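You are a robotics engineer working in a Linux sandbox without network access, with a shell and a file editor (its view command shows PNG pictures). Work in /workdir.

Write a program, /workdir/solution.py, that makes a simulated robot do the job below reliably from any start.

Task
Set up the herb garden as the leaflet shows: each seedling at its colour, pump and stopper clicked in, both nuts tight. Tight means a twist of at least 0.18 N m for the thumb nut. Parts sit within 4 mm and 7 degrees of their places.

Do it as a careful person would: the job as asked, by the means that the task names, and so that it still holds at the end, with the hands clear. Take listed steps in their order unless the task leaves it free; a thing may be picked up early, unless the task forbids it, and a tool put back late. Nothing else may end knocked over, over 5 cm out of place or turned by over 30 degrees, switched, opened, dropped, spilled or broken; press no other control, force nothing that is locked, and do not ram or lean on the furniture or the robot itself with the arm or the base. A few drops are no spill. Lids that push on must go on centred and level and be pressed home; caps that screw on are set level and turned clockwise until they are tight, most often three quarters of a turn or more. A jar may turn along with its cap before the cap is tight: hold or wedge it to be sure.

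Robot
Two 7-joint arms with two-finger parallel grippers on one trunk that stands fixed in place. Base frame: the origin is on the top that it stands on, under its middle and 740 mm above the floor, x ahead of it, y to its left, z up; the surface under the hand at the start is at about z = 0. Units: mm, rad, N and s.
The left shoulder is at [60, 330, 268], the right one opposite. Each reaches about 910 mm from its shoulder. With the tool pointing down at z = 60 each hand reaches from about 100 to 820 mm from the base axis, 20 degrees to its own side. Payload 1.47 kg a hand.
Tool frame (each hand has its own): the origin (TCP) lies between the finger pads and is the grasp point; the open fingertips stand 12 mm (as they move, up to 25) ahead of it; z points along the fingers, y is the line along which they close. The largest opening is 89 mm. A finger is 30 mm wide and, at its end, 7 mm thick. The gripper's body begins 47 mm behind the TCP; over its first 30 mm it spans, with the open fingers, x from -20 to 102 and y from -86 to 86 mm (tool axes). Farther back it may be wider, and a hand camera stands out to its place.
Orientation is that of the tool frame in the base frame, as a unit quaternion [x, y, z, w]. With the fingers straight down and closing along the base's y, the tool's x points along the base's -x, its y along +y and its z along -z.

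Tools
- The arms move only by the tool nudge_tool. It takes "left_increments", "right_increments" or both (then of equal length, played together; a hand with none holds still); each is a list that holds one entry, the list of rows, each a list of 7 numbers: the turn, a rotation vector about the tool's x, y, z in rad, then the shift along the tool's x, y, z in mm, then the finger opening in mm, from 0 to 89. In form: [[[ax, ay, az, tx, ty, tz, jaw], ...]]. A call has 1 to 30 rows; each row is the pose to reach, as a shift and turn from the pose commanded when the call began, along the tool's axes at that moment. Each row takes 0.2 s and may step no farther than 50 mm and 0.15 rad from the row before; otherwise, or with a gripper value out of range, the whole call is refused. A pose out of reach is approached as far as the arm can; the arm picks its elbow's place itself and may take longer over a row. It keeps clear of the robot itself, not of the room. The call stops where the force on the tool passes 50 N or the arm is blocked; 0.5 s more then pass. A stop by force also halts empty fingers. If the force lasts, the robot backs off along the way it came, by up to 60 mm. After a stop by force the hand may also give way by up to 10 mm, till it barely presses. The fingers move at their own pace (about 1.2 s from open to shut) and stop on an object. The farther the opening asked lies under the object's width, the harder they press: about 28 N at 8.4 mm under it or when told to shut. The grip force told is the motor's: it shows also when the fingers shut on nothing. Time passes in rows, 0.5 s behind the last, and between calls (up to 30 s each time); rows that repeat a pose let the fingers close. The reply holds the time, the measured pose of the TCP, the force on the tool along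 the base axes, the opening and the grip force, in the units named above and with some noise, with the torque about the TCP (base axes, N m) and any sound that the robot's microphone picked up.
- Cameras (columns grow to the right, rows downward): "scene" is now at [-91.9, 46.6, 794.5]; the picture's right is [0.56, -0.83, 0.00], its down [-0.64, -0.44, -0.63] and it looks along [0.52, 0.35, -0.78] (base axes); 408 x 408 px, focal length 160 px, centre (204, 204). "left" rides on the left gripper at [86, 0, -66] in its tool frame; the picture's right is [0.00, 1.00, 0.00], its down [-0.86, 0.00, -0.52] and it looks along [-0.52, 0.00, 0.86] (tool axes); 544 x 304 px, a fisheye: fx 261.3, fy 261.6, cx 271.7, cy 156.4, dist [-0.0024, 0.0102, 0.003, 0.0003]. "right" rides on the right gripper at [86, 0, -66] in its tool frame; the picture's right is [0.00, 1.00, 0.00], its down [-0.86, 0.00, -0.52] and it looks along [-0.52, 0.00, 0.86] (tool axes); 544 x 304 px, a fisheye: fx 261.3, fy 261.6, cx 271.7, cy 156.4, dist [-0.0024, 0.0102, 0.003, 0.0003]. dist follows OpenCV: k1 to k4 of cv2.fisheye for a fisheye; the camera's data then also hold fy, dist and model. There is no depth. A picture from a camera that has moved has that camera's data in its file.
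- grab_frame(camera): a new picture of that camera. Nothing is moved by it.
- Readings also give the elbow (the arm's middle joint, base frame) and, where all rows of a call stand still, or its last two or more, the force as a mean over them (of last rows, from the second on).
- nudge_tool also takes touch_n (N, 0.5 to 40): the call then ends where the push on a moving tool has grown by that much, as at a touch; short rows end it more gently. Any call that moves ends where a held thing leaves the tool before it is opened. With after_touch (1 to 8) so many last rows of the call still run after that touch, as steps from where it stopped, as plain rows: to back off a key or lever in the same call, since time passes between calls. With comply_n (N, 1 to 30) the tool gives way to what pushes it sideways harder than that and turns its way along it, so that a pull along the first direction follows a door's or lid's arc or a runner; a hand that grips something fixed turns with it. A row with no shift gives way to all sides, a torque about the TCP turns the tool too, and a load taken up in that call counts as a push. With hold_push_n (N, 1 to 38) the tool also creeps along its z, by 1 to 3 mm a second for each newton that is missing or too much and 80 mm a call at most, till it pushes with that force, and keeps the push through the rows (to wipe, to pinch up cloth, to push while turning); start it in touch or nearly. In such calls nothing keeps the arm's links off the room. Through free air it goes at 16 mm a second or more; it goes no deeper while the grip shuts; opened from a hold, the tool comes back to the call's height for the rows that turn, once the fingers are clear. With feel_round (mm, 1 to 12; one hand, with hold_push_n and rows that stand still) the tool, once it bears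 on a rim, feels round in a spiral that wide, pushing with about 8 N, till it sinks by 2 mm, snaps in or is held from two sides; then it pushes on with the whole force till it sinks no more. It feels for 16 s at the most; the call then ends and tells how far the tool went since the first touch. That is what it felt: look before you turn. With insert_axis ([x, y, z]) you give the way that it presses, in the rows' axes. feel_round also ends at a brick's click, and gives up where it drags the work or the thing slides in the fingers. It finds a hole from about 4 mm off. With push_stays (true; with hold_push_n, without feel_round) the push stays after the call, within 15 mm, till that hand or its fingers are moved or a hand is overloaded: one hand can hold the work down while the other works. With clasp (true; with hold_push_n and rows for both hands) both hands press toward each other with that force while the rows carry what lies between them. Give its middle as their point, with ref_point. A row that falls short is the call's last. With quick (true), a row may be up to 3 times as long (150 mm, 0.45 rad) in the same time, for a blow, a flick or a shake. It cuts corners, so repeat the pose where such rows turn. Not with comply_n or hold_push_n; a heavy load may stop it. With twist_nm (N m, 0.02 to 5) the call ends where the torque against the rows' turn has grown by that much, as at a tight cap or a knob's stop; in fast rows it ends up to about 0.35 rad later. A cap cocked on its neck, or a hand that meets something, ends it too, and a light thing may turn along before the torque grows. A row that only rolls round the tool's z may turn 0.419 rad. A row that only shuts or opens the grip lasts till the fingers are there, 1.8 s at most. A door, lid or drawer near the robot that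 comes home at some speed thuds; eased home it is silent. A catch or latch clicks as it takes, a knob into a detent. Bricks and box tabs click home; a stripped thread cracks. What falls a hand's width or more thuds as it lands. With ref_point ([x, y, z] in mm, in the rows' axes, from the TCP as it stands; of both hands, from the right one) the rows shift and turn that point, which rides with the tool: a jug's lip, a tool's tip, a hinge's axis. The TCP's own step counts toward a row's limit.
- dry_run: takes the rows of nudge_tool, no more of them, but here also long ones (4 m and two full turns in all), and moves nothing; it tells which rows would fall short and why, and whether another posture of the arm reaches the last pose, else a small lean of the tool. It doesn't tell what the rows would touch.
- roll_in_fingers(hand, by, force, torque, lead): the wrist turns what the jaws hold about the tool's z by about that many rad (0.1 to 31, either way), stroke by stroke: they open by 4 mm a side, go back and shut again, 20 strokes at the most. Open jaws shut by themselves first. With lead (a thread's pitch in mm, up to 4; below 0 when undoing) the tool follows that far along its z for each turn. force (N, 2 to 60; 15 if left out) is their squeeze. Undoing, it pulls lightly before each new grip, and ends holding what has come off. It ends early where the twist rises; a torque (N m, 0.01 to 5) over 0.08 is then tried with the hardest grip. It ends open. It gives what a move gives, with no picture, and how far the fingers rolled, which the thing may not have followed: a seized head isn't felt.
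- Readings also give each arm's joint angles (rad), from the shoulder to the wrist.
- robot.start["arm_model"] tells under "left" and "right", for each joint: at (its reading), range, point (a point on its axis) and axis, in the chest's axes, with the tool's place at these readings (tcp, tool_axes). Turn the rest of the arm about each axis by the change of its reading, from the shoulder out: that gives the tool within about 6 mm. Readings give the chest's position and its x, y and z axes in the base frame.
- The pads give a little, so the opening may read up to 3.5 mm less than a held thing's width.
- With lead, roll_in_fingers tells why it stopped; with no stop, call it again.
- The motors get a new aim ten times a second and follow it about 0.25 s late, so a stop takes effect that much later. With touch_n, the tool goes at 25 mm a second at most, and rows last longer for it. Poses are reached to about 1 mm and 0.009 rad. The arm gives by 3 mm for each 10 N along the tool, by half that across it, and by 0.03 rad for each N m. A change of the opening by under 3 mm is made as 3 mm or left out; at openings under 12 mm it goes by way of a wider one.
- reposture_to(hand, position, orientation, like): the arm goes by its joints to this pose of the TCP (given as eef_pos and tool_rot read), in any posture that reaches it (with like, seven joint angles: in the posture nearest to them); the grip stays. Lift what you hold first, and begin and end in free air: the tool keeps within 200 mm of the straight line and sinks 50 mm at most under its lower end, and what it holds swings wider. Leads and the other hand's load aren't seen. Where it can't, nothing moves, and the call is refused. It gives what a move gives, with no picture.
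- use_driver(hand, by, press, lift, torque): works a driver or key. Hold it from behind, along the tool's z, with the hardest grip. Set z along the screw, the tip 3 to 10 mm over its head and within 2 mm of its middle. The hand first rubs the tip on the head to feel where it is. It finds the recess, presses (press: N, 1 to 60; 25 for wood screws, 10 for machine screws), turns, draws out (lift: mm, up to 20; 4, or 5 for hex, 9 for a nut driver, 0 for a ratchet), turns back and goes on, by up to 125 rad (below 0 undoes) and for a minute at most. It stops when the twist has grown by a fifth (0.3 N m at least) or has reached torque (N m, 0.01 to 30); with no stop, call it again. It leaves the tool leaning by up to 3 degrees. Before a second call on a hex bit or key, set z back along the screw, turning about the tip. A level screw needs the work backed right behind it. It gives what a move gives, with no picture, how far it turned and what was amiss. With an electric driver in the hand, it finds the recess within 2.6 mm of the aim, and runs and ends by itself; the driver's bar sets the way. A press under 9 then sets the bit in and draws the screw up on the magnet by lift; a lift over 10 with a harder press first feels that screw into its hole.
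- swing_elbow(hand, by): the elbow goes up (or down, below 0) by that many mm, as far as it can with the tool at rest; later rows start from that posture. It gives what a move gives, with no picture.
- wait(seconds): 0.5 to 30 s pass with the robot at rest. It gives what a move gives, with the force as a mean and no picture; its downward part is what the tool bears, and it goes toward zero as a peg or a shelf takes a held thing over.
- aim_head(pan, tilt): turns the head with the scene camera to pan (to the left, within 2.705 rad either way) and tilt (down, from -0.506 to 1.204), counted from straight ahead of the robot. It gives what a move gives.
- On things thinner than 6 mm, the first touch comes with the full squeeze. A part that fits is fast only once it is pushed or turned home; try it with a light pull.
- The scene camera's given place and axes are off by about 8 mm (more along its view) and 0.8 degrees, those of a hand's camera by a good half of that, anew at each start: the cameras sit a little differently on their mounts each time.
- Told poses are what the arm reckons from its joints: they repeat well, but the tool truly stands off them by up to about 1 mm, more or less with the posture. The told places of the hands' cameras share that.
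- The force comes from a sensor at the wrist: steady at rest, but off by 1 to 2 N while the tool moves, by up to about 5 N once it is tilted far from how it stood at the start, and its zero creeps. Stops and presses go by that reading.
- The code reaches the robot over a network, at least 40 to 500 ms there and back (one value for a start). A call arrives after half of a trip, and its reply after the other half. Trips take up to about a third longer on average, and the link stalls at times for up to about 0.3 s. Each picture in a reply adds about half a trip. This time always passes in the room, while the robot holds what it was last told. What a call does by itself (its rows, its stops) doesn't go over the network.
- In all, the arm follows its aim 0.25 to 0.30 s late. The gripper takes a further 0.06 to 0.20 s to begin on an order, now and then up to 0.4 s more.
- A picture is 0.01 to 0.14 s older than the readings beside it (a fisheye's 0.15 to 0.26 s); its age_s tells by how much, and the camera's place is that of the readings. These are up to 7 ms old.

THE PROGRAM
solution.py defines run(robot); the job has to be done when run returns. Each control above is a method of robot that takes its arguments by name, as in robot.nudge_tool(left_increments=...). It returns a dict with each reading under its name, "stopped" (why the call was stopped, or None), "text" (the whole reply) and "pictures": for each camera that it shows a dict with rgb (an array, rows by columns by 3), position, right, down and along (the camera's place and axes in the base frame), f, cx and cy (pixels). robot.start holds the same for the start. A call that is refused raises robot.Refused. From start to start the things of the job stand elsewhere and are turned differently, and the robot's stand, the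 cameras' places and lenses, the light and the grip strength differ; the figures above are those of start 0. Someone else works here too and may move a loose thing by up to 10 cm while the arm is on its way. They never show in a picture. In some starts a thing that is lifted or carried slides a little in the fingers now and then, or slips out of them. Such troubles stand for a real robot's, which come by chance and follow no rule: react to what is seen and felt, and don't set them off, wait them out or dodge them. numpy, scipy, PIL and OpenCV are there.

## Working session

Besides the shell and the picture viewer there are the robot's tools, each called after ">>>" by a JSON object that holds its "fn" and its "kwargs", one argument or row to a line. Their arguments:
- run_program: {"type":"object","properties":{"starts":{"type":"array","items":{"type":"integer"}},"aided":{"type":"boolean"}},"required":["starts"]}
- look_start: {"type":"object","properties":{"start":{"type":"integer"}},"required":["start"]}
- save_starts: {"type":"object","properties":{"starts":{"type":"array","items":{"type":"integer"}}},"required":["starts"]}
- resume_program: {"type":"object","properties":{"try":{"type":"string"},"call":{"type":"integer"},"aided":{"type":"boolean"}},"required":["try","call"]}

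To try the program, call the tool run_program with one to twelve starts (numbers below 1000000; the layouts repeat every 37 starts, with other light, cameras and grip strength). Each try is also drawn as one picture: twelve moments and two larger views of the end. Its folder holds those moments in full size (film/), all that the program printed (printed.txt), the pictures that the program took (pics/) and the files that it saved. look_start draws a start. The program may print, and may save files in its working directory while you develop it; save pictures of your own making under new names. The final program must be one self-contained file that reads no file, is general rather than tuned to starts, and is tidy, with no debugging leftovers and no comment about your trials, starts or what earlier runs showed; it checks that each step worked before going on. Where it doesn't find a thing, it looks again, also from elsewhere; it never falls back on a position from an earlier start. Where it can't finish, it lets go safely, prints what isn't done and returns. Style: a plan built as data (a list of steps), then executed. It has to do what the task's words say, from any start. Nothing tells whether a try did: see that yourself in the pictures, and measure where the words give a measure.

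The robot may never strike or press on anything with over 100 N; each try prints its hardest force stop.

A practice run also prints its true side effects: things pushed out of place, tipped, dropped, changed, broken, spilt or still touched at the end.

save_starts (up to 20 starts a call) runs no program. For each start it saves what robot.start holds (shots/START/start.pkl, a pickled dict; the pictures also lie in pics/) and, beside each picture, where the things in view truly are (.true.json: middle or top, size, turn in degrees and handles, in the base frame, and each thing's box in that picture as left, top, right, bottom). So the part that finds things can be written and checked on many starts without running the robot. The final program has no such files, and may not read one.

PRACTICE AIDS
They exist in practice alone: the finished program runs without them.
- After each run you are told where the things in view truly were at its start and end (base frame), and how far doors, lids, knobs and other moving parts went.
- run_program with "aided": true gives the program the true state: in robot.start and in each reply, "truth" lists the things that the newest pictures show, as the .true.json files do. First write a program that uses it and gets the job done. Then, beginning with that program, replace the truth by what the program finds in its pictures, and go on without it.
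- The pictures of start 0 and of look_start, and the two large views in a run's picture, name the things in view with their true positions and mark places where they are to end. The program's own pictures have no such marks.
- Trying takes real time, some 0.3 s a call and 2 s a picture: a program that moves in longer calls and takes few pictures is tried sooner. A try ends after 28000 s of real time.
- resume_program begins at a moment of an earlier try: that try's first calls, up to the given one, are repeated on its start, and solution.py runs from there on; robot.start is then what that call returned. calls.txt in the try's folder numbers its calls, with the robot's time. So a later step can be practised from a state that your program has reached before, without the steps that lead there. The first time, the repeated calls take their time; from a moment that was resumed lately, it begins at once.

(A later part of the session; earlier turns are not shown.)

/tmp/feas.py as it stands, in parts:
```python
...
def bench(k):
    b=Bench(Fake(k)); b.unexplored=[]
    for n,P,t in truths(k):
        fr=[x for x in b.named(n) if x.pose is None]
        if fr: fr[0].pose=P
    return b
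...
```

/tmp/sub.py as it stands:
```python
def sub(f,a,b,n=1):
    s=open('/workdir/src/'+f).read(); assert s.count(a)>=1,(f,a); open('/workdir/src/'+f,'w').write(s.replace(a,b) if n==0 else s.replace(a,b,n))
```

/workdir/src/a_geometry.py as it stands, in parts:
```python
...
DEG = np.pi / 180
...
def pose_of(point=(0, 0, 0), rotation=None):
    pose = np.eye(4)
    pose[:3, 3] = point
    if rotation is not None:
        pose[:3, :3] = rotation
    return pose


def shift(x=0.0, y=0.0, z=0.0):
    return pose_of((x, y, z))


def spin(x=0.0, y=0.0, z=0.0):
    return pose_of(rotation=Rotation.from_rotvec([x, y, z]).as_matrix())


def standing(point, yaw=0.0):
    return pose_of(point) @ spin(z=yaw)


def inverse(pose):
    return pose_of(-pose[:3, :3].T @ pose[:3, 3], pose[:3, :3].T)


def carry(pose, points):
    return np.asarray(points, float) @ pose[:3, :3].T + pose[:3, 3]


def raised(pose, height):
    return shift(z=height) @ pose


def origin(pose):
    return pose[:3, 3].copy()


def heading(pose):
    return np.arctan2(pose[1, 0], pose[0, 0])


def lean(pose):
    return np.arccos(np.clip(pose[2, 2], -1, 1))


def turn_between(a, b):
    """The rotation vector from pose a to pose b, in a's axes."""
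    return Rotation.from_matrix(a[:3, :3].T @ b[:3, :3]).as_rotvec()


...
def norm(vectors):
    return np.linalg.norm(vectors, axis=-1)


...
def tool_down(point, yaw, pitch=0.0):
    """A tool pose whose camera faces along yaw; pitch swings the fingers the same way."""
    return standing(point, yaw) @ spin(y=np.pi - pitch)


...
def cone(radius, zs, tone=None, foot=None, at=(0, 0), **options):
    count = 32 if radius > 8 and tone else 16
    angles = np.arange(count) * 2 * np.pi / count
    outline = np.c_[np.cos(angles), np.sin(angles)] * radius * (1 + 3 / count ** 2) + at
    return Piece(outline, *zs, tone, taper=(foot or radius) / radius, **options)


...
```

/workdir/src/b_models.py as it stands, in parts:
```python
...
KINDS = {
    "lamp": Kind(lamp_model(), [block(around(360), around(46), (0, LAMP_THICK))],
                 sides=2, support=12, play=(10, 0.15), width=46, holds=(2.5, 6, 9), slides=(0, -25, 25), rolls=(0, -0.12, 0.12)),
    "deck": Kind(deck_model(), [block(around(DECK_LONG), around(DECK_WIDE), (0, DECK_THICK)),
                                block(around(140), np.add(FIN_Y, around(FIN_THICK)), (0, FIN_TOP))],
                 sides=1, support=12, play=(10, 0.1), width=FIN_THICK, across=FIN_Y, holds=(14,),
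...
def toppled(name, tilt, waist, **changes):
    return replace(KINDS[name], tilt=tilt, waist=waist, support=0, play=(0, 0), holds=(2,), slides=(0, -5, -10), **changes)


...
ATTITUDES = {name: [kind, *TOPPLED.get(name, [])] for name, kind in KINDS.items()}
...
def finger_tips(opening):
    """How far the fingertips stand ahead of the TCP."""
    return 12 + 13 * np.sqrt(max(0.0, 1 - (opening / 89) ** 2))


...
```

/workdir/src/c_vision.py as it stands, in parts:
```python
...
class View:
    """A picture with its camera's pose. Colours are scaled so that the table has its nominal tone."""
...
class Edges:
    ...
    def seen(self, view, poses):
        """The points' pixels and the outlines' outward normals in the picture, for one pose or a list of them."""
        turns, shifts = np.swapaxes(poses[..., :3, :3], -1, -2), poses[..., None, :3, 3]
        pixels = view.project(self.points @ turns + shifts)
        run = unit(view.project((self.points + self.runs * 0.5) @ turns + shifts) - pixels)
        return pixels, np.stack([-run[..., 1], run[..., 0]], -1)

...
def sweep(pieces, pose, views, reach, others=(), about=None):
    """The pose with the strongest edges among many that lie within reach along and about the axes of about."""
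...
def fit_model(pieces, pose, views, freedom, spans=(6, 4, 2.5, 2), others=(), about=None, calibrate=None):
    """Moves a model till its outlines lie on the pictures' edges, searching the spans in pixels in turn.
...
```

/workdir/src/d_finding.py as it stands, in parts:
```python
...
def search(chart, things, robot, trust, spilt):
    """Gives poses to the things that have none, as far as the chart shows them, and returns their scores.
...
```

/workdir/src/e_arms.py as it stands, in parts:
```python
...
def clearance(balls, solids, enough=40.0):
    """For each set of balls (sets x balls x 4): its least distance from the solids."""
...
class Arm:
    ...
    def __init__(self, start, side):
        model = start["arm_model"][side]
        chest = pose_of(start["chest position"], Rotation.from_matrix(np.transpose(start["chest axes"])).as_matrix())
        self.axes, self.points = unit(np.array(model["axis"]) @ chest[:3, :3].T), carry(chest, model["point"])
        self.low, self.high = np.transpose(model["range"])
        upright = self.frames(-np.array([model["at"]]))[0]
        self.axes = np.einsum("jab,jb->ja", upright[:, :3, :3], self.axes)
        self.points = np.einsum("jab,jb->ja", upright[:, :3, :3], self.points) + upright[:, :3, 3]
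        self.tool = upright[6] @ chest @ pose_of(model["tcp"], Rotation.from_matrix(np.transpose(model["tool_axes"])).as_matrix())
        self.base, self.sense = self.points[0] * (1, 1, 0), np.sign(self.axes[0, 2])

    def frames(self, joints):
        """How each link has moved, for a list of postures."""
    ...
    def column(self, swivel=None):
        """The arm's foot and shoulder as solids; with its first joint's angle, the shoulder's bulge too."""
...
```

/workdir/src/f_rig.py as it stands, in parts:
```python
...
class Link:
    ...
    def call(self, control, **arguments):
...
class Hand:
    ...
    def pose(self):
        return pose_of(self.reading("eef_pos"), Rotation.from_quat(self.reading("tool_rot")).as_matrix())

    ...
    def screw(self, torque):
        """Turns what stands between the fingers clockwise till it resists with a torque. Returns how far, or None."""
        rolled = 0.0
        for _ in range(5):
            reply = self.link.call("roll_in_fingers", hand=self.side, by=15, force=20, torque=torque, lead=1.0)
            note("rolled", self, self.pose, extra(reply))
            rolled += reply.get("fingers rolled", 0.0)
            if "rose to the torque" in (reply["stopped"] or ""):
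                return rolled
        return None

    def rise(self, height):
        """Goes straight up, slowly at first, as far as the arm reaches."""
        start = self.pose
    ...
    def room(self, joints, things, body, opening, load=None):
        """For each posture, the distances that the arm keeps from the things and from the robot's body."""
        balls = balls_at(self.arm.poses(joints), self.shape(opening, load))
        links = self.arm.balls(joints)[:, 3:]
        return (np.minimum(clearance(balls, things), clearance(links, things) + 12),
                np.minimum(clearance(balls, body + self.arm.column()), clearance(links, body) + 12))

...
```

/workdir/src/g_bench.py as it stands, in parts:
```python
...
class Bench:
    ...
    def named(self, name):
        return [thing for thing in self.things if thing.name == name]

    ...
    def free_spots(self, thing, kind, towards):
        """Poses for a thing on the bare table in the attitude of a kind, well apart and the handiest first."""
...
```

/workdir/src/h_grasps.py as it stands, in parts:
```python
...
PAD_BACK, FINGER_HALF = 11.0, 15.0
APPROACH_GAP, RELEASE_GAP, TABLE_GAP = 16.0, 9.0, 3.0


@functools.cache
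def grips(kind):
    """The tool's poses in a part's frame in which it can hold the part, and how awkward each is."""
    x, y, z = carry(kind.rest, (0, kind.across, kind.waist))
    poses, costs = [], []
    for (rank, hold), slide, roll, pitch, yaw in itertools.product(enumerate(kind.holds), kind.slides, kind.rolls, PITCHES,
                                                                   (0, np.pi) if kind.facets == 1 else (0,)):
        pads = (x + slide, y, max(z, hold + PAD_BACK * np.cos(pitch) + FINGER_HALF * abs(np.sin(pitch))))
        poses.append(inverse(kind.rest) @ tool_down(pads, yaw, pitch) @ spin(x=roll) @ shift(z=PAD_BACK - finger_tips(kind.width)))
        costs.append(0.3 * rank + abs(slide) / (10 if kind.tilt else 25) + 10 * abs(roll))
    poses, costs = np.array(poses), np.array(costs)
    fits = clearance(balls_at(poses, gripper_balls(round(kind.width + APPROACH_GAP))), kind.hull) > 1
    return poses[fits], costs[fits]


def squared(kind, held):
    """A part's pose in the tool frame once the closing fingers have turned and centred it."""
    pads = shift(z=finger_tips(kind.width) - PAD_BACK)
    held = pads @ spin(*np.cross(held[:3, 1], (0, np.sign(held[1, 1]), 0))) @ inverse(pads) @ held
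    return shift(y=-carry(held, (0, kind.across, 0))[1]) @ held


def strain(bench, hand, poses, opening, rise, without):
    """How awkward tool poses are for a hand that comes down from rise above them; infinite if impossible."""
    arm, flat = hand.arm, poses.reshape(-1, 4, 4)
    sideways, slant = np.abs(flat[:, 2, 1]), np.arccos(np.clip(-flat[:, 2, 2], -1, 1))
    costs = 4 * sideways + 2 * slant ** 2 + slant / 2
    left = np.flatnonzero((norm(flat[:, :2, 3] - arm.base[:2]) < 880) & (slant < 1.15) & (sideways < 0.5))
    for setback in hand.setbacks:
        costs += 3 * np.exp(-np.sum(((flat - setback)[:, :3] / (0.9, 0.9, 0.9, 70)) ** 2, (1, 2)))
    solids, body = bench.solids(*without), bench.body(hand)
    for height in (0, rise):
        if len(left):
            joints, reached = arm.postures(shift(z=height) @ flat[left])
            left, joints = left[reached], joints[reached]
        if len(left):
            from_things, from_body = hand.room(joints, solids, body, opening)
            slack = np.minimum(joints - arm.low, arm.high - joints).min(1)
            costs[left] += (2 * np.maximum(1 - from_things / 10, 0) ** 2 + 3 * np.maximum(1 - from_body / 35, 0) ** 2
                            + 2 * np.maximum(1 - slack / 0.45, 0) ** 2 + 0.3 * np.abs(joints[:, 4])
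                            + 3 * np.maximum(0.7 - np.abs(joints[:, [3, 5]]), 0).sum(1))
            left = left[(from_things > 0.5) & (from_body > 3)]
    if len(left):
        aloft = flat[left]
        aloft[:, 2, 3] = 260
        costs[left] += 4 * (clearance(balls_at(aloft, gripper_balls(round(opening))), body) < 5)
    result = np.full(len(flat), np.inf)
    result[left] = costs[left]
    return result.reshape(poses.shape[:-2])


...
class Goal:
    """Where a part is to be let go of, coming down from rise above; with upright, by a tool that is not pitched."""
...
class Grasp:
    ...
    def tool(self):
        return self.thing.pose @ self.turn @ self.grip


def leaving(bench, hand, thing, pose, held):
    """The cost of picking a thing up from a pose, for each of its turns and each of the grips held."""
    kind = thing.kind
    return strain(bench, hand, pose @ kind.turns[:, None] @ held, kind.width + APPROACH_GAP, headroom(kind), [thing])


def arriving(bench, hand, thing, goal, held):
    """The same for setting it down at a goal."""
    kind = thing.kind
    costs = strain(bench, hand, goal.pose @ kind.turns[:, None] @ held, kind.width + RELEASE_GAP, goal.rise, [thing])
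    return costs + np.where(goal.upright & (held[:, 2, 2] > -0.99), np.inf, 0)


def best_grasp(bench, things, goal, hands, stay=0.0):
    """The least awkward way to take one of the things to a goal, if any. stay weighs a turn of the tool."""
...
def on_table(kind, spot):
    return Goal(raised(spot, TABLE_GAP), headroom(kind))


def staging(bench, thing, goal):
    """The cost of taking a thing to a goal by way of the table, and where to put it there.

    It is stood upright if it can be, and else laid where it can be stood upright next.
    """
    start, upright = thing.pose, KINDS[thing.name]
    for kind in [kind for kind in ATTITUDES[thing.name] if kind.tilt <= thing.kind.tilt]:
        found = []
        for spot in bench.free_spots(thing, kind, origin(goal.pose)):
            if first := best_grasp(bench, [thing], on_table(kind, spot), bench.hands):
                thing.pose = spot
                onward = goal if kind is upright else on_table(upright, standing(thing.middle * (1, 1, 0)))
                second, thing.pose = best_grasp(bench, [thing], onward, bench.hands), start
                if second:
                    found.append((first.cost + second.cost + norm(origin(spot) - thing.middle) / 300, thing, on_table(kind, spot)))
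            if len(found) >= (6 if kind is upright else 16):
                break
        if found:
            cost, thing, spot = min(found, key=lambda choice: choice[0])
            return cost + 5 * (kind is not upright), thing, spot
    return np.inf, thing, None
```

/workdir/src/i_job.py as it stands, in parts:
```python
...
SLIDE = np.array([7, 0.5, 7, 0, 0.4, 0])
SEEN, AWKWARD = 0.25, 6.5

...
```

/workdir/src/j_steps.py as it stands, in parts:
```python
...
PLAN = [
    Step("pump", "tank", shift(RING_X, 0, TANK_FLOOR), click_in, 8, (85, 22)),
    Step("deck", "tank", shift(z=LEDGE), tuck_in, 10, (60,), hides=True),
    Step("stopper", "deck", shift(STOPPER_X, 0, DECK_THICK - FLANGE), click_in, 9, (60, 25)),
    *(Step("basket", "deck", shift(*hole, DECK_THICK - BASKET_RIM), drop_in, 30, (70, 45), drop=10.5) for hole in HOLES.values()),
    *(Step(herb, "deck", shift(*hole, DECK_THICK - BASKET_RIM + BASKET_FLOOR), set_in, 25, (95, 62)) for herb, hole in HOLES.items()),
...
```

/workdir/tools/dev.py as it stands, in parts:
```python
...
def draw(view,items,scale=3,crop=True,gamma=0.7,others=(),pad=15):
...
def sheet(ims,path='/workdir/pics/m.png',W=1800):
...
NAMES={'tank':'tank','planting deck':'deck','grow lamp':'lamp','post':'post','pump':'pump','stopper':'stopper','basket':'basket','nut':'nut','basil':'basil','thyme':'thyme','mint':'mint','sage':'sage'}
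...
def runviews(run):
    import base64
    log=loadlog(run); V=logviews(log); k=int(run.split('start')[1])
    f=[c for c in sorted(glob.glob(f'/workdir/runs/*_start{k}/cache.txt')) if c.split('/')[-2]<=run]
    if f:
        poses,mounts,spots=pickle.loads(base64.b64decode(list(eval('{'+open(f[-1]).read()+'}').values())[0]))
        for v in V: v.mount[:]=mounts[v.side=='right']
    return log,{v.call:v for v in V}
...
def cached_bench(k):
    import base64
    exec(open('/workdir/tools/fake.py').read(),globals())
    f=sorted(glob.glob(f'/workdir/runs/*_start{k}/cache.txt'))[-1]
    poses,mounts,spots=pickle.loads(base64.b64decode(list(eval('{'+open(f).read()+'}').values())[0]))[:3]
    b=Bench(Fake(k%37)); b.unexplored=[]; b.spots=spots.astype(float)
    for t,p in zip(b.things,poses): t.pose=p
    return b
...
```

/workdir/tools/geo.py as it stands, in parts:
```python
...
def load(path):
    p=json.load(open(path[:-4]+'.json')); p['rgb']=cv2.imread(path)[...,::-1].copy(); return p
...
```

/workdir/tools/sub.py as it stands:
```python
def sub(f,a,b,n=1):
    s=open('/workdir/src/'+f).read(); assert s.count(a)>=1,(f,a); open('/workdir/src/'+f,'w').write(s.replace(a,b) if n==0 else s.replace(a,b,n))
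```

```bash
cd /workdir; python3 - <<'E'
exec(open('tools/sub.py').read())
sub('e_arms.py','''        self.base, self.sense = self.points[0] * (1, 1, 0), np.sign(self.axes[0, 2])
''','''        self.base, self.sense = self.points[0] * (1, 1, 0), np.sign(self.axes[0, 2])
        self.keep_out = [cone(80, (0, 170), at=self.base[:2]), *self.column()[2:]]
''')
sub('f_rig.py','clearance(balls, body + self.arm.column())','clearance(balls, body + self.arm.keep_out)')
sub('h_grasps.py','''        costs += 3 * np.exp(-np.sum(((flat - setback)[:, :3] / (0.9, 0.9, 0.9, 70)) ** 2, (1, 2)))
''','''        gaps = np.sum(((flat - setback)[:, :3] / (0.9, 0.9, 0.9, 70)) ** 2, (1, 2))
        costs += 2 * np.exp(-gaps) + 2 * np.exp(-12 * gaps)
''')
sub('h_grasps.py','''    It is stood upright if it can be, and else laid where it can be stood upright next.
    """
    start, upright = thing.pose, KINDS[thing.name]
    for kind in [kind for kind in ATTITUDES[thing.name] if kind.tilt <= thing.kind.tilt]:
        found = []
        for spot in bench.free_spots(thing, kind, origin(goal.pose)):
''','''    It is stood upright if that is easy enough, and else laid where it can be stood upright next.
    """
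    start, upright, best = thing.pose, KINDS[thing.name], (np.inf, thing, None)
    for kind in [kind for kind in ATTITUDES[thing.name] if kind.tilt <= thing.kind.tilt]:
        found = []
        for spot in bench.free_spots(thing, kind, origin(goal.pose)) if best[0] > 2 * AWKWARD else ():
''')
sub('h_grasps.py','''                    found.append((first.cost + second.cost + norm(origin(spot) - thing.middle) / 300, thing, on_table(kind, spot)))
''','''                    detour = norm(origin(spot) - thing.middle) / 300 + 5 * (kind is not upright)
                    found.append((first.cost + second.cost + detour, thing, on_table(kind, spot)))
''')
sub('h_grasps.py','''        if found:
            cost, thing, spot = min(found, key=lambda choice: choice[0])
            return cost + 5 * (kind is not upright), thing, spot
    return np.inf, thing, None
''','''        best = min([best, *found], key=lambda choice: choice[0])
    return best
''')
sub('h_grasps.py','''TABLE_GAP = 16.0, 9.0, 3.0
''','''TABLE_GAP = 16.0, 9.0, 3.0
AWKWARD = 6.5
''')
sub('i_job.py','SEEN, AWKWARD = 0.25, 6.5','SEEN = 0.25')
E
python3 - <<'E'
exec(open('/workdir/tools/dev.py').read()); import time
b=cached_bench(16); p=b.named('pump')[0]; tank=b.named('tank')[0]
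print(origin(p.pose),heading(p.pose)/DEG)
goal=Goal(tank.pose@PLAN[0].seat,85)
held,costs=grips(p.kind)
for h in b.hands:
    c=leaving(b,h,p,p.pose,held)+costs; t,g=np.unravel_index(np.argsort(c,None)[:400],c.shape)
    d={}
    for a,k in zip(t,g):
        if np.isfinite(c[a,k]): d.setdefault(round(np.degrees(np.arccos(-held[k][2,2]))),round(c[a,k],1))
    print(h.side,d)
t=time.time(); g=best_grasp(b,[p],goal,b.hands); print(g and g.cost)
c,_,s=staging(b,p,goal); print(c,s and (origin(s.pose),lean(s.pose)),time.time()-t)
E
```

```text
[186.54 336.24  16.79] 70.0866010904687
left {}
right {}
None
inf None 87.47518801689148
```

```bash
cd /workdir; python3 - <<'E'
exec(open('/workdir/tools/dev.py').read()); import time
b=cached_bench(16); p=b.named('pump')[0]; tank=b.named('tank')[0]
print('wall',origin(b.wall),heading(b.wall)/DEG)
def rep(tag):
    held,costs=grips(p.kind)
    for h in b.hands:
        c=leaving(b,h,p,p.pose,held)+costs; t,g=np.unravel_index(np.argsort(c,None)[:400],c.shape)
        d={}
        for a,k in zip(t,g):
            if np.isfinite(c[a,k]): d.setdefault(round(np.degrees(np.arccos(-held[k][2,2]))),(float(round(c[a,k],1)),int(a)))
        print(tag,h.side,d)
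L=b.hands[0]; keep=b.parking[L]
for bearing in (90,115,140,170,40,0,-35):
    b.parking[L]=tool_down(L.arm.base+(300*np.cos(bearing*DEG),300*np.sin(bearing*DEG),540),bearing*DEG+np.pi); rep(bearing)
b.parking[L]=keep
k=replace(p.kind,holds=(2,7,11)); ATTITUDES['pump'][1]=k; rep('holds')
E
```

```text
wall [750.   0.   0.] 0.0
90 left {}
90 right {}
115 left {}
115 right {}
140 left {}
140 right {}
170 left {}
170 right {}
40 left {}
40 right {}
0 left {}
0 right {}
-35 left {}
-35 right {}
holds left {140: (7.5, 23), 130: (8.5, 23), 120: (9.7, 23), 150: (9.9, 23)}
holds right {}
```

```bash
cd /workdir; python3 - <<'E'
exec(open('tools/sub.py').read())
sub('b_models.py','holds=(2,), slides=(0, -5, -10)','holds=(2, 7), slides=(0, -5, -10)')
sub('h_grasps.py','costs.append(0.3 * rank + abs(slide) / (10 if kind.tilt else 25) + 10 * abs(roll))','costs.append((0.3 * rank + abs(slide) / 25) * (2.5 if kind.tilt else 1) + 10 * abs(roll))')
sub('h_grasps.py','''    start, upright, best = thing.pose, KINDS[thing.name], (np.inf, thing, None)
    for kind in [kind for kind in ATTITUDES[thing.name] if kind.tilt <= thing.kind.tilt]:
        found = []
        for spot in bench.free_spots(thing, kind, origin(goal.pose)) if best[0] > 2 * AWKWARD else ():
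            if first := best_grasp(bench, [thing], on_table(kind, spot), bench.hands):
''','''    start, upright, best = thing.pose, KINDS[thing.name], (np.inf, thing, None)
    held, costs = grips(thing.kind)
    exits = [(hand, costs + leaving(bench, hand, thing, start, held).min(0)) for hand in bench.hands]
    exits = [(hand, held[costs < np.inf], costs[costs < np.inf]) for hand, costs in exits if costs.min() < np.inf]
    for kind in [kind for kind in ATTITUDES[thing.name] if kind.tilt <= thing.kind.tilt and exits]:
        found = []
        for spot in bench.free_spots(thing, kind, origin(goal.pose)) if best[0] > 2 * AWKWARD else ():
            first = min(np.min(costs + arriving(bench, hand, thing, on_table(kind, spot), held)) for hand, held, costs in exits)
            if first < np.inf:
''')
sub('h_grasps.py','found.append((first.cost + second.cost','found.append((first + second.cost')
sub('f_rig.py','''        for _ in range(5):
            reply = self.link.call("roll_in_fingers"''','''        for _ in range(12):
            reply = self.link.call("roll_in_fingers"''')
sub('f_rig.py','''                return rolled
        return None
''','''                return rolled
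            if rolled > 70:
                break
        return None
''')
E
python3 - <<'E'
exec(open('/workdir/tools/dev.py').read()); import time
b=cached_bench(16); p=b.named('pump')[0]; tank=b.named('tank')[0]
goal=Goal(tank.pose@PLAN[0].seat,85)
t=time.time(); g=best_grasp(b,[p],goal,b.hands); print(g and g.cost)
c,_,s=staging(b,p,goal); print(c,s and (origin(s.pose),lean(s.pose)),time.time()-t)
E
grep -h " load " runs/02[1-6]*/notes.txt | awk 'NR%2==1' | grep " T\[" | python3 -c "
import sys,re
import numpy as np
for l in sys.stdin:
    m=re.search(r'T\[(.*?)\]t(\d+)',l); d=np.array(m[1].split(),float)
    if (abs(d).max()>3.5 or 2<int(m[2])<40) : print(l[:110].rstrip())
"
```

```text
None
21.078777262886195 (array([189.  , 145.75,  19.79]), np.float64(1.5707963267948963)) 28.19601798057556
 173   367 load deck q0.19 n507 [-0.2 0.4 0.1][-0.0 -0.1 0.0] T[-1.9 -0.7 -7.9]t6
 542  1143 load lamp q0.53 n119 [0.1 -0.8 0.0][0.0 -0.4 0.0] T[-0.4 -0.1 1.0]t4
 590  1401 load lamp q0.56 n138 [0.0 -0.9 0.0][0.0 -0.0 -0.0] T[-2.5 0.2 2.2]t3
 555  1067 load lamp q0.52 n134 [0.5 -0.4 -0.0][-0.0 -1.9 0.0] T[1.3 -0.3 2.3]t5
 164   336 load deck q0.64 n576 [-0.4 -0.6 -3.0][-0.0 3.5 -0.0] T[0.8 -1.3 -3.1]t3
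 538   998 load lamp q0.59 n127 [0.0 0.3 0.0][0.0 -0.0 0.0] T[-1.9 -0.4 2.8]t4
 140   325 load pump q0.62 n171 [1.2 -1.1 -1.8][0.0 -0.3 0.0] T[0.4 -0.9 -11.4]t180
 147   339 load pump q0.58 n171 [1.2 -1.1 -1.6][0.0 -0.5 0.0] T[0.4 -0.2 -11.1]t180
 152   350 load pump q0.58 n169 [1.6 -0.7 -2.3][0.0 -0.7 0.0] T[0.2 -0.1 -11.3]t180
 157   361 load pump q0.62 n171 [0.9 -0.9 -1.5][0.0 -0.2 0.0] T[-0.3 0.2 -10.9]t180
 162   372 load pump q0.62 n170 [1.3 -1.1 -1.9][0.0 -0.5 0.0] T[0.1 -0.4 -10.5]t180
 169   388 load pump q0.62 n171 [0.7 -1.0 -1.1][0.0 -0.2 0.0] T[-0.2 -0.1 -10.4]t180
 175   403 load pump q0.61 n170 [1.1 -1.1 -1.6][0.0 -0.5 0.0] T[0.3 -0.3 -10.7]t180
 180   415 load pump q0.63 n172 [0.5 -1.2 -0.8][0.0 -0.2 0.0] T[-0.5 -0.5 -11.1]t180
 191   441 load pump q0.63 n171 [1.1 -0.9 -1.5][0.0 -0.5 0.0] T[0.3 0.0 -10.4]t179
 199   455 load pump q0.62 n170 [1.0 -0.8 -1.3][0.0 -0.5 0.0] T[0.5 0.2 -10.2]t179
   3   467 load pump q0.62 n170 [0.8 -0.7 -1.1][0.0 -0.4 0.0] T[0.2 0.3 -11.0]t180
  11   481 load pump q0.63 n170 [1.0 -1.2 -1.5][0.0 -0.3 0.0] T[0.0 -0.1 -10.2]t180
  16   492 load pump q0.61 n170 [0.6 -0.9 -1.0][0.0 -0.0 0.0] T[0.6 -0.6 -10.0]t179
 108   258 load pump q0.31 n98 [0.3 0.3 -0.3][0.0 0.1 0.0] T[0.4 -0.3 -10.9]t180
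 113   269 load pump q0.29 n98 [0.1 0.1 -0.1][0.0 0.1 0.0] T[0.2 -0.3 -10.7]t179
 119   282 load pump q0.31 n74 [-0.1 -0.2 0.0][-0.0 -0.1 -0.0] T[-3.0 -0.3 -12.5]t173
 124   293 load pump q0.27 n44 [-0.1 -0.0 0.1][-0.0 -0.0 -0.0] T[-8.9 -0.3 -15.4]t171
 130   306 load pump q0.36 n39 [-0.1 0.1 0.1][-0.0 -0.1 -0.0] T[-9.5 -0.5 -15.2]t172
 135   316 load pump q0.51 n76 [-0.0 -0.1 0.1][-0.0 -0.2 -0.0] T[-9.3 -0.3 -15.6]t172
 140   326 load pump q0.31 n74 [-0.1 0.0 0.0][0.0 0.0 0.0] T[-9.1 -0.1 -15.6]t172
 145   337 load pump q0.55 n76 [0.1 -0.2 0.1][-0.0 -0.4 -0.0] T[-9.1 -0.2 -15.3]t171
 151   349 load pump q0.19 n29 [-0.6 -0.1 0.4][-0.0 -0.1 -0.0] T[-9.5 -1.2 -15.3]t171
 156   359 load pump q0.40 n98 [0.1 -0.4 -0.1][-0.0 -0.0 -0.0] T[0.5 -0.5 -12.8]t169
 161   370 load pump q0.41 n69 [0.1 0.2 -0.0][-0.0 -0.1 -0.0] T[0.3 -0.1 -12.2]t169
   3   380 load pump q0.32 n99 [-0.2 -0.2 0.1][-0.0 -0.1 -0.0] T[-0.0 0.1 -11.5]t170
  12   400 load pump q0.00 n0 [0.0 0.0 0.0][0.0 -0.0 0.0] T[0.9 -0.3 -11.6]t169
  17   410 load pump q0.00 n0 [0.0 0.0 0.0][-0.0 0.0 -0.0] T[1.3 0.1 -11.8]t169
 424   743 load post q0.39 n58 [0.3 0.8 0.0][-0.0 0.2 0.0] T[-5.5 0.0 -1.1]t4
 426   746 load post q0.39 n57 [0.3 0.6 0.0][-0.0 0.2 0.0] T[-5.7 0.7 -0.4]t4
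 483   820 load post q0.41 n58 [0.4 0.0 0.0][-0.0 0.1 0.0] T[-5.1 0.2 -0.5]t4
 485   822 load post q0.36 n57 [0.6 -0.1 0.0][-0.0 0.2 0.0] T[-5.6 0.3 -0.4]t4
 546   902 load post q0.39 n57 [0.7 0.0 0.0][-0.0 0.2 0.0] T[-4.3 0.5 -0.0]t3
 786  1538 load nut q0.66 n113 [-0.6 0.7 0.9][0.0 0.3 -0.0] T[-1.0 0.7 -0.9]t3
   4   857 load stopper q0.20 n23 [0.4 -0.0 -0.1][-0.0 -0.0 0.0] T[-5.3 -1.7 4.6]t130
 671  1498 load lamp q0.34 n148 [0.5 0.2 0.0][-0.0 -0.9 0.0] T[-1.7 -0.1 1.5]t3
 724  1606 load nut q0.41 n55 [-1.3 0.2 0.0][0.0 -0.1 -0.0] T[3.4 0.1 -4.9]t2
 272   526 load stopper q0.67 n41 [-2.1 0.4 -0.7][0.0 0.1 -0.0] T[0.5 0.6 -2.8]t3
  53    95 load deck q0.23 n538 [-0.5 1.4 -0.3][-0.0 -0.6 0.0] T[0.9 0.7 -10.3]t6
  61   107 load deck q0.21 n537 [-0.2 0.8 -0.1][0.0 0.1 -0.0] T[0.5 -0.7 -8.7]t4
  71   124 load deck q0.22 n536 [0.4 0.8 0.3][0.0 0.6 -0.0] T[1.4 -1.0 -7.0]t2
 501   940 load lamp q0.50 n106 [0.1 -0.9 0.0][-0.0 -0.4 0.0] T[-3.2 -0.7 1.6]t7
```

```bash
cd /workdir; cat > tools/mkloads.py <<'E'
exec(open('/workdir/tools/dev.py').read())
import re
out=[]
for f in sorted(glob.glob('runs/02[1-9]*/notes.txt')+glob.glob('runs/03*/notes.txt')):
    run=f.split('/')[1]; L=open(f).read().split('\n')
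    if any('CHAOS' in l for l in L) and '12' not in run[4:]: continue
    try: log,V=runviews(run)
    except Exception as e: print(run,e); continue
    at={}; held=None; last=0
    for l in L:
        m=re.match(r'\s*(\d+)\s+\d+ (\w+) (\w+)',l)
        if not m: continue
        i=int(m[1])
        if i<last-50: break
        last=i
        if m[2]=='pick': cur=m[3]
        if m[2]=='locate': at[m[3]]=np.array(re.search(r' at \[(.*?)\]',l)[1].split(),float)
        if m[2]=='gripped': g=i; side=m[3]; held=None; p=at.get(cur); seen=set()
        if m[2]=='load' and i in V and V[i].side==side and i not in seen and 'truth' in log[i][2]:
            seen.add(i); n=m[3]; kind=KINDS[n]
            gi=max(j for j in range(g+1) if side+'_eef_pos' in log[j][2]); r=log[gi][2]; T=pose_of(r[side+'_eef_pos'],Rotation.from_quat(r[side+'_tool_rot']).as_matrix())
            if n=='pump' and abs(p[2]-16.8)<1: continue
            yaw=np.arctan2(T[1,1],T[0,1])-np.pi/2
            P=standing(p,yaw)
            if n=='deck' and carry(inverse(P),origin(T))[1]<0: P=P@spin(z=np.pi)
            lp=squared(kind,inverse(T)@P); v=V[i]
            c=carry(v.tool@lp,(0,0,kind.height/2)); tr=[x for x in log[i][2]['truth'] if n in x['name']]
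            if not tr: continue
            x=min(tr,key=lambda x:norm(x['centre']-c))
            if norm(x['centre']-c)>20 or x['tilt']>30: continue
            others=[(KINDS[b].model,standing(t['centre'],t['yaw']*DEG)@shift(z=-KINDS[b].height/2)) for t in log[i][2]['truth'] for a,b in NAMES.items() if a in t['name'] and t is not x and t['tilt']<20 and norm((t['centre']-c)[:2])<KINDS[b].reach+200]
            out.append(dict(run=run,i=i,n=n,pic={**log[i][2]['pictures'][side]},mount=v.mount.copy(),gains=(v.rgb.sum((0,1))/log[i][2]['pictures'][side]['rgb'].sum((0,1))),tool=v.tool,width=v.readings[side+'_gripper_width'],lp=lp,truth=x,others=[([k for k in KINDS if KINDS[k].model is m_][0],P_) for m_,P_ in others]))
            out[-1]['pic']['rgb']=cv2.imencode('.png',out[-1]['pic']['rgb'])[1]
    del log,V
pickle.dump(out,open('/workdir/surveys/loads.pk','wb')); print(len(out))
E
time python3 tools/mkloads.py; grep -l "load post.*t[34]$" runs/02*/notes.txt
```

```text
021_start15 [Errno 2] No such file or directory: '/workdir/runs/021_start15/log.pkl'
021_start18 [Errno 2] No such file or directory: '/workdir/runs/021_start18/log.pkl'
021_start4 [Errno 2] No such file or directory: '/workdir/runs/021_start4/log.pkl'
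021_start6 [Errno 2] No such file or directory: '/workdir/runs/021_start6/log.pkl'
021_start7 [Errno 2] No such file or directory: '/workdir/runs/021_start7/log.pkl'
373
runs/025_start12/notes.txt
real	0m37.585s
user	0m37.022s
sys	0m0.687s
```

```bash
cd /workdir; cat > tools/evload.py <<'E'
exec(open('/workdir/tools/dev.py').read())
cv2.setNumThreads(1)
D=pickle.load(open('/workdir/surveys/loads.pk','rb'))
def setup(d):
    pic={**d['pic'],'rgb':cv2.imdecode(d['pic']['rgb'],1)}; v=View(pic,d['tool'],d['width'],d['mount'],d['gains']); kind=KINDS[d['n']]
    held=d['tool']@d['lp']; v.screens.append((kind.model,held))
    return v,kind,held,[(KINDS[k].model,P) for k,P in d['others']],d['tool']@shift(z=finger_tips(d['width'])-PAD_BACK)
def err(d,P):
    k=KINDS[d['n']]; e=P[:3,:3].T@(d['truth']['centre']-carry(P,(0,0,k.height/2))); return e,lean(P)/DEG-d['truth']['tilt']
def f_(e): return f'[{e[0][0]:.0f} {e[0][2]:.0f} {e[1]:.0f}]'
def estimate(v,kind,held,others,pads):
    steady=fit_model(kind.model,held,[v],np.array([1,.5,0,0,.01,0]),(3,2,2),others,pads)
    about=standing(origin(pads),np.arctan2(pads[1,1],pads[0,1])-np.pi/2)
    reach=np.array([4,.5,7,0,min(.3,30/kind.reach),0])
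    slid=fit_model(kind.model,sweep(kind.model,raised(held,-5),[v],reach,others,about),[v],reach/3+[0,1,0,0,0,0],(4,3,2,2),others,about)
    return steady,slid
if __name__=='__main__' and len(sys.argv)>1:
  for d in D[int(sys.argv[1])::2]:
    a=setup(d); s,l=estimate(*a); e0,e1=err(d,a[2]),err(d,l.pose)
    print(d['n'],d['run'],d['i'],f'steady {s.quality:.2f} n{s.count} {f_(e0)} slid {l.quality:.2f} n{l.count} {f_(e1)}','MOVED'*bool(abs(e0[0]).max()>3 or abs(e0[1])>2.5),flush=True)
E
python3 tools/evload.py 0 > /tmp/a0 & python3 tools/evload.py 1 > /tmp/a1; wait; sort /tmp/a0 /tmp/a1 > /tmp/a; grep MOVED /tmp/a; echo; awk '!/MOVED/ && $11>$5+0.08' /tmp/a
```

```text
deck 021_start3 173 steady 0.18 n507 [-2 -8 -6] slid 0.70 n534 [-1 1 1] MOVED
deck 022_start6 164 steady 0.58 n577 [1 -3 -3] slid 0.74 n573 [1 2 1] MOVED
deck 022_start7 166 steady 0.20 n644 [-0 1 4] slid 0.58 n642 [-1 -0 0] MOVED
deck 024_start13 262 steady 0.22 n627 [0 1 4] slid 0.78 n634 [-2 -0 0] MOVED
deck 026_start10 53 steady 0.21 n535 [1 -10 -6] slid 0.44 n534 [-1 -0 -4] MOVED
deck 026_start10 61 steady 0.21 n536 [0 -9 -4] slid 0.60 n526 [-1 5 -1] MOVED
deck 026_start10 71 steady 0.22 n535 [1 -7 -2] slid 0.71 n525 [0 3 -1] MOVED
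lamp 021_start3 542 steady 0.52 n118 [-0 1 -4] slid 0.56 n124 [-1 2 -4] MOVED
lamp 021_start5 590 steady 0.56 n139 [-3 2 -3] slid 0.55 n128 [-4 -1 -1] MOVED
lamp 022_start15 555 steady 0.52 n134 [1 2 -5] slid 0.58 n130 [-0 1 -3] MOVED
lamp 022_start7 538 steady 0.59 n127 [-2 3 -4] slid 0.59 n127 [-2 3 -4] MOVED
lamp 026_start10 501 steady 0.50 n107 [-3 1 -7] slid 0.60 n110 [-3 3 -7] MOVED
nut 025_start12 786 steady 0.02 n130 [-9 -11 87] slid 0.27 n102 [-7 -1 105] MOVED
post 025_start12 424 steady 0.23 n44 [-13 -2 -0] slid 0.52 n63 [-11 8 3] MOVED
post 025_start12 426 steady 0.27 n43 [-13 -1 -0] slid 0.35 n62 [-9 9 7] MOVED
post 025_start12 483 steady 0.36 n44 [-12 -1 0] slid 0.55 n62 [-13 10 4] MOVED
post 025_start12 485 steady 0.18 n46 [-13 -1 -0] slid 0.45 n62 [-11 8 3] MOVED
post 025_start12 546 steady 0.24 n46 [-12 -1 1] slid 0.52 n62 [-12 10 4] MOVED
stopper 026_start0 270 steady 0.63 n39 [1 -3 -2] slid 0.69 n40 [1 -1 -1] MOVED
stopper 026_start0 272 steady 0.67 n41 [1 -3 -3] slid 0.74 n40 [-0 0 -1] MOVED

basket 021_start3 320 steady 0.56 n161 [-0 1 0] slid 0.66 n165 [-3 2 1] 
basket 021_start3 322 steady 0.49 n160 [-0 -0 0] slid 0.66 n165 [-1 1 2] 
basket 021_start5 272 steady 0.50 n127 [-1 1 0] slid 0.60 n131 [-7 13 8] 
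basket 022_start18 331 steady 0.37 n152 [1 -0 0] slid 0.53 n156 [-4 3 1] 
basket 022_start6 243 steady 0.70 n137 [-1 0 0] slid 0.83 n137 [-3 2 1] 
basket 022_start6 296 steady 0.57 n135 [-1 0 0] slid 0.71 n137 [-3 2 1] 
basket 022_start6 319 steady 0.49 n132 [-0 0 0] slid 0.64 n136 [-2 3 1] 
basket 022_start6 321 steady 0.53 n131 [0 0 0] slid 0.63 n132 [-0 1 1] 
basket 022_start7 239 steady 0.65 n138 [-1 1 0] slid 0.79 n141 [0 -1 1] 
basket 022_start7 324 steady 0.76 n116 [0 1 0] slid 0.85 n116 [-1 2 1] 
basket 024_start13 356 steady 0.60 n133 [-0 -0 0] slid 0.69 n129 [-2 1 3] 
basket 024_start13 414 steady 0.58 n146 [-1 -0 0] slid 0.66 n151 [-1 1 2] 
lamp 026_start0 584 steady 0.51 n157 [-1 1 -1] slid 0.63 n154 [-2 -2 -1] 
nut 022_start15 593 steady 0.38 n122 [-1 -0 0] slid 0.47 n123 [0 0 3] 
nut 022_start15 595 steady 0.40 n123 [-1 -0 0] slid 0.49 n125 [-1 1 3] 
nut 022_start7 567 steady 0.41 n104 [-2 0 0] slid 0.57 n105 [-4 3 3] 
nut 022_start7 569 steady 0.34 n101 [-1 1 0] slid 0.47 n104 [-3 3 2] 
nut 022_start7 604 steady 0.24 n101 [-0 1 0] slid 0.40 n101 [2 0 5] 
nut 022_start7 606 steady 0.34 n103 [-1 1 0] slid 0.44 n100 [-4 4 3] 
nut 024_start11 627 steady 0.17 n106 [0 0 -1] slid 0.27 n122 [4 10 13] 
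nut 024_start13 654 steady 0.35 n95 [0 0 0] slid 0.47 n94 [-4 5 1] 
nut 024_start13 690 steady 0.35 n102 [-0 0 0] slid 0.49 n109 [-4 4 2] 
nut 025_start12 716 steady 0.27 n116 [0 0 0] slid 0.41 n120 [-2 3 1] 
nut 026_start0 616 steady 0.36 n91 [-1 0 0] slid 0.45 n92 [-2 4 2] 
nut 026_start10 535 steady 0.35 n113 [-0 -1 0] slid 0.48 n116 [-0 1 3] 
nut 026_start10 537 steady 0.41 n114 [-1 -0 0] slid 0.51 n117 [-0 1 2] 
nut 026_start10 578 steady 0.24 n111 [-1 -0 -1] slid 0.34 n114 [-3 3 1] 
nut 026_start2 575 steady 0.30 n113 [-1 0 0] slid 0.42 n113 [-0 1 4] 
post 021_start3 460 steady 0.38 n64 [-1 -0 0] slid 0.50 n65 [2 3 4] 
post 021_start3 493 steady 0.30 n65 [1 0 0] slid 0.41 n66 [5 -1 2] 
post 022_start15 484 steady 0.60 n54 [-1 0 0] slid 0.71 n54 [4 -1 2] 
post 022_start18 478 steady 0.64 n60 [-0 1 0] slid 0.76 n62 [2 4 4] 
post 022_start18 510 steady 0.50 n59 [-1 0 0] slid 0.59 n51 [1 2 2] 
post 022_start6 454 steady 0.46 n50 [-1 -0 0] slid 0.64 n48 [2 -0 2] 
post 022_start7 471 steady 0.47 n66 [0 1 0] slid 0.56 n58 [7 -1 4] 
post 022_start7 503 steady 0.34 n66 [-1 0 0] slid 0.61 n53 [3 -2 1] 
post 024_start12 524 steady 0.38 n55 [-0 0 0] slid 0.56 n50 [3 -1 2] 
post 026_start0 548 steady 0.43 n63 [1 0 0] slid 0.62 n67 [3 3 6] 
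post 026_start2 465 steady 0.76 n36 [1 0 0] slid 0.89 n37 [7 -1 3] 
post 026_start2 467 steady 0.56 n36 [0 -0 0] slid 0.70 n36 [2 0 2] 
post 026_start2 496 steady 0.49 n36 [1 0 0] slid 0.71 n36 [3 -1 5] 
pump 021_start5 161 steady 0.58 n63 [-1 0 -0] slid 0.67 n64 [-5 2 2] 
pump 022_start15 154 steady 0.31 n126 [-1 -0 0] slid 0.42 n126 [-4 2 2] 
pump 022_start6 125 steady 0.70 n96 [-1 0 0] slid 0.79 n88 [-1 1 3] 
pump 024_start11 121 steady 0.46 n159 [-1 0 0] slid 0.55 n159 [-5 3 0] 
pump 024_start13 226 steady 0.54 n118 [-2 1 0] slid 0.65 n118 [-1 -1 2] 
stopper 026_start0 246 steady 0.78 n13 [-1 0 -1] slid 0.93 n12 [-1 -2 1] 
thyme 022_start15 403 steady 0.69 n145 [-2 -0 0] slid 0.77 n146 [-2 0 3] 
thyme 022_start7 392 steady 0.55 n131 [0 2 0] slid 0.64 n134 [-2 2 3] 
thyme 024_start11 419 steady 0.62 n185 [-0 -2 0] slid 0.77 n186 [-2 0 2] 
thyme 026_start0 439 steady 0.45 n128 [-0 -1 -1] slid 0.57 n133 [-1 1 3] 
```

```bash
cd /workdir; python3 - <<'E'
import sys; sys.argv=sys.argv[:1]
exec(open('/workdir/tools/evload.py').read())
def estimate(v,kind,held,others,pads,roll,spans):
    about=standing(origin(pads),np.arctan2(pads[1,1],pads[0,1])-np.pi/2)
    reach=np.array([4,.5,7,0,min(.3,30/kind.reach),0])
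    return fit_model(kind.model,sweep(kind.model,raised(held,-5),[v],reach,others,about),[v],np.array([2,1,3,roll,.1,0]),spans,others,about)
for d in D:
    if d['n'] in('deck','lamp'):
        a=setup(d); s=f"{d['n']} {d['run']} {d['i']} {f_(err(d,a[2]))}"
        for roll,spans in((0,(4,3,2,2)),(.02,(4,3,2,2)),(.02,(8,6,4,3,2,2))):
            l=estimate(*a,roll,spans); s+=f' | {l.quality:.2f} {f_(err(d,l.pose))}'
        print(s)
E
```

```text
deck 021_start3 173 [-2 -8 -6] | 0.70 [-1 1 1] | 0.72 [-1 -0 1] | 0.72 [-1 -0 1]
lamp 021_start3 542 [-0 1 -4] | 0.56 [-1 2 -4] | 0.57 [-1 2 -3] | 0.56 [-1 2 -3]
deck 021_start5 202 [1 -0 0] | 0.81 [0 -0 0] | 0.81 [0 -0 0] | 0.81 [0 -0 0]
lamp 021_start5 590 [-3 2 -3] | 0.55 [-4 -1 -0] | 0.64 [-4 -2 -3] | 0.55 [-4 -1 -0]
deck 022_start15 194 [1 0 -1] | 0.77 [1 1 -1] | 0.78 [1 0 -0] | 0.78 [1 0 -0]
lamp 022_start15 555 [1 2 -5] | 0.58 [-0 1 -3] | 0.59 [-0 1 -3] | 0.59 [-0 1 -3]
deck 022_start18 173 [-1 -0 0] | 0.49 [-1 -1 0] | 0.51 [-1 -1 0] | 0.51 [-1 -1 0]
lamp 022_start18 543 [1 2 -1] | 0.47 [2 1 -1] | 0.49 [1 2 1] | 0.49 [1 2 1]
deck 022_start6 164 [1 -3 -3] | 0.74 [1 2 1] | 0.77 [1 1 1] | 0.77 [1 1 1]
deck 022_start7 166 [-0 1 4] | 0.58 [-1 -0 0] | 0.59 [-1 -0 0] | 0.59 [-1 -0 0]
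lamp 022_start7 538 [-2 3 -4] | 0.59 [-2 3 -4] | 0.61 [-2 3 -3] | 0.61 [-2 3 -3]
deck 024_start11 163 [0 1 -1] | 0.80 [-0 1 -1] | 0.80 [-0 1 -1] | 0.80 [-0 1 -1]
lamp 024_start11 586 [2 3 0] | 0.55 [3 2 0] | 0.56 [3 2 1] | 0.56 [3 2 1]
deck 024_start12 156 [-1 0 0] | 0.79 [-1 -0 0] | 0.78 [-1 -0 0] | 0.78 [-1 -0 0]
lamp 024_start12 568 [-0 2 -2] | 0.51 [-1 1 0] | 0.51 [-1 0 0] | 0.51 [-1 1 0]
deck 024_start13 262 [0 1 4] | 0.78 [-2 -0 0] | 0.78 [-2 -0 0] | 0.78 [-2 -0 0]
lamp 024_start13 627 [1 1 -0] | 0.59 [1 -2 2] | 0.59 [1 -2 2] | 0.59 [1 -2 2]
deck 025_start12 59 [-0 1 0] | 0.78 [1 0 0] | 0.78 [1 0 1] | 0.78 [1 0 1]
lamp 025_start12 641 [-0 1 -1] | 0.51 [1 0 1] | 0.51 [1 0 1] | 0.51 [1 0 1]
deck 026_start0 151 [0 0 -1] | 0.72 [1 1 -1] | 0.72 [1 1 -1] | 0.72 [1 1 -1]
lamp 026_start0 584 [-1 1 -1] | 0.63 [-2 -2 -1] | 0.63 [-2 -2 -1] | 0.63 [-2 -2 -1]
deck 026_start10 53 [1 -10 -6] | 0.44 [-1 -0 -4] | 0.45 [-1 -1 -4] | 0.45 [-1 -1 -4]
deck 026_start10 61 [0 -9 -4] | 0.60 [-1 5 -1] | 0.72 [-1 0 0] | 0.72 [-1 0 0]
deck 026_start10 71 [1 -7 -2] | 0.71 [0 3 -1] | 0.79 [0 1 0] | 0.79 [0 1 0]
deck 026_start10 98 [-0 -0 0] | 0.84 [-0 0 0] | 0.84 [-0 -0 0] | 0.84 [-0 -0 0]
lamp 026_start10 501 [-3 1 -7] | 0.60 [-3 3 -7] | 0.61 [-3 3 -6] | 0.71 [-3 -1 -6]
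deck 026_start2 158 [0 1 0] | 0.79 [-0 1 0] | 0.80 [-0 1 0] | 0.80 [-0 1 0]
lamp 026_start2 537 [0 2 -1] | 0.56 [1 0 -0] | 0.56 [1 -0 -0] | 0.57 [1 -0 -0]
```

```bash
cd /workdir; python3 - <<'E'
import sys; sys.argv=sys.argv[:1]
exec(open('/workdir/tools/evload.py').read())
d=[d for d in D if d['run']=='026_start10' and d['i']==53][0]; v,kind,held,others,pads=setup(d); print(d['truth'])
about=standing(origin(pads),np.arctan2(pads[1,1],pads[0,1])-np.pi/2); ims=[]
P=raised(held,-5)
for k,reach in enumerate([[4,.5,7,0,.19,0],[4,1,7,.05,.1,0],[3,1,4,.05,.05,.01]]):
    l=fit_model(kind.model,sweep(kind.model,P,[v],np.array(reach),others,about),[v],np.array([2,1,3,.03,.1,0]),(4,3,2,2),others,about); P=l.pose
    print(l.quality,err(d,P),turn_between(held,P)/DEG)
    if k!=1: ims.append(draw(v,[(kind.model,P)],scale=1.65,others=others))
sheet(ims)
E
```

```text
{'name': 'planting deck', 'centre': [275.0, 269.0, 122.0], 'size': [290.0, 106.0, 24.0], 'yaw': 86.0, 'tilt': 6, 'foot_top_z': [99.0, 144.0]}
0.4462761137959078 (array([-0.79, -0.17, -0.86]), np.float64(-4.231946541390391)) [ 0.76 -1.46 -0.02]
0.6457574048260735 (array([-1.55, -0.23, -0.85]), np.float64(0.9063180980006136)) [ 5.89  4.13 -0.05]
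0.7181947371079789 (array([-1.02,  0.38, -0.36]), np.float64(0.8034301587673696)) [6.33 3.17 0.56]
```

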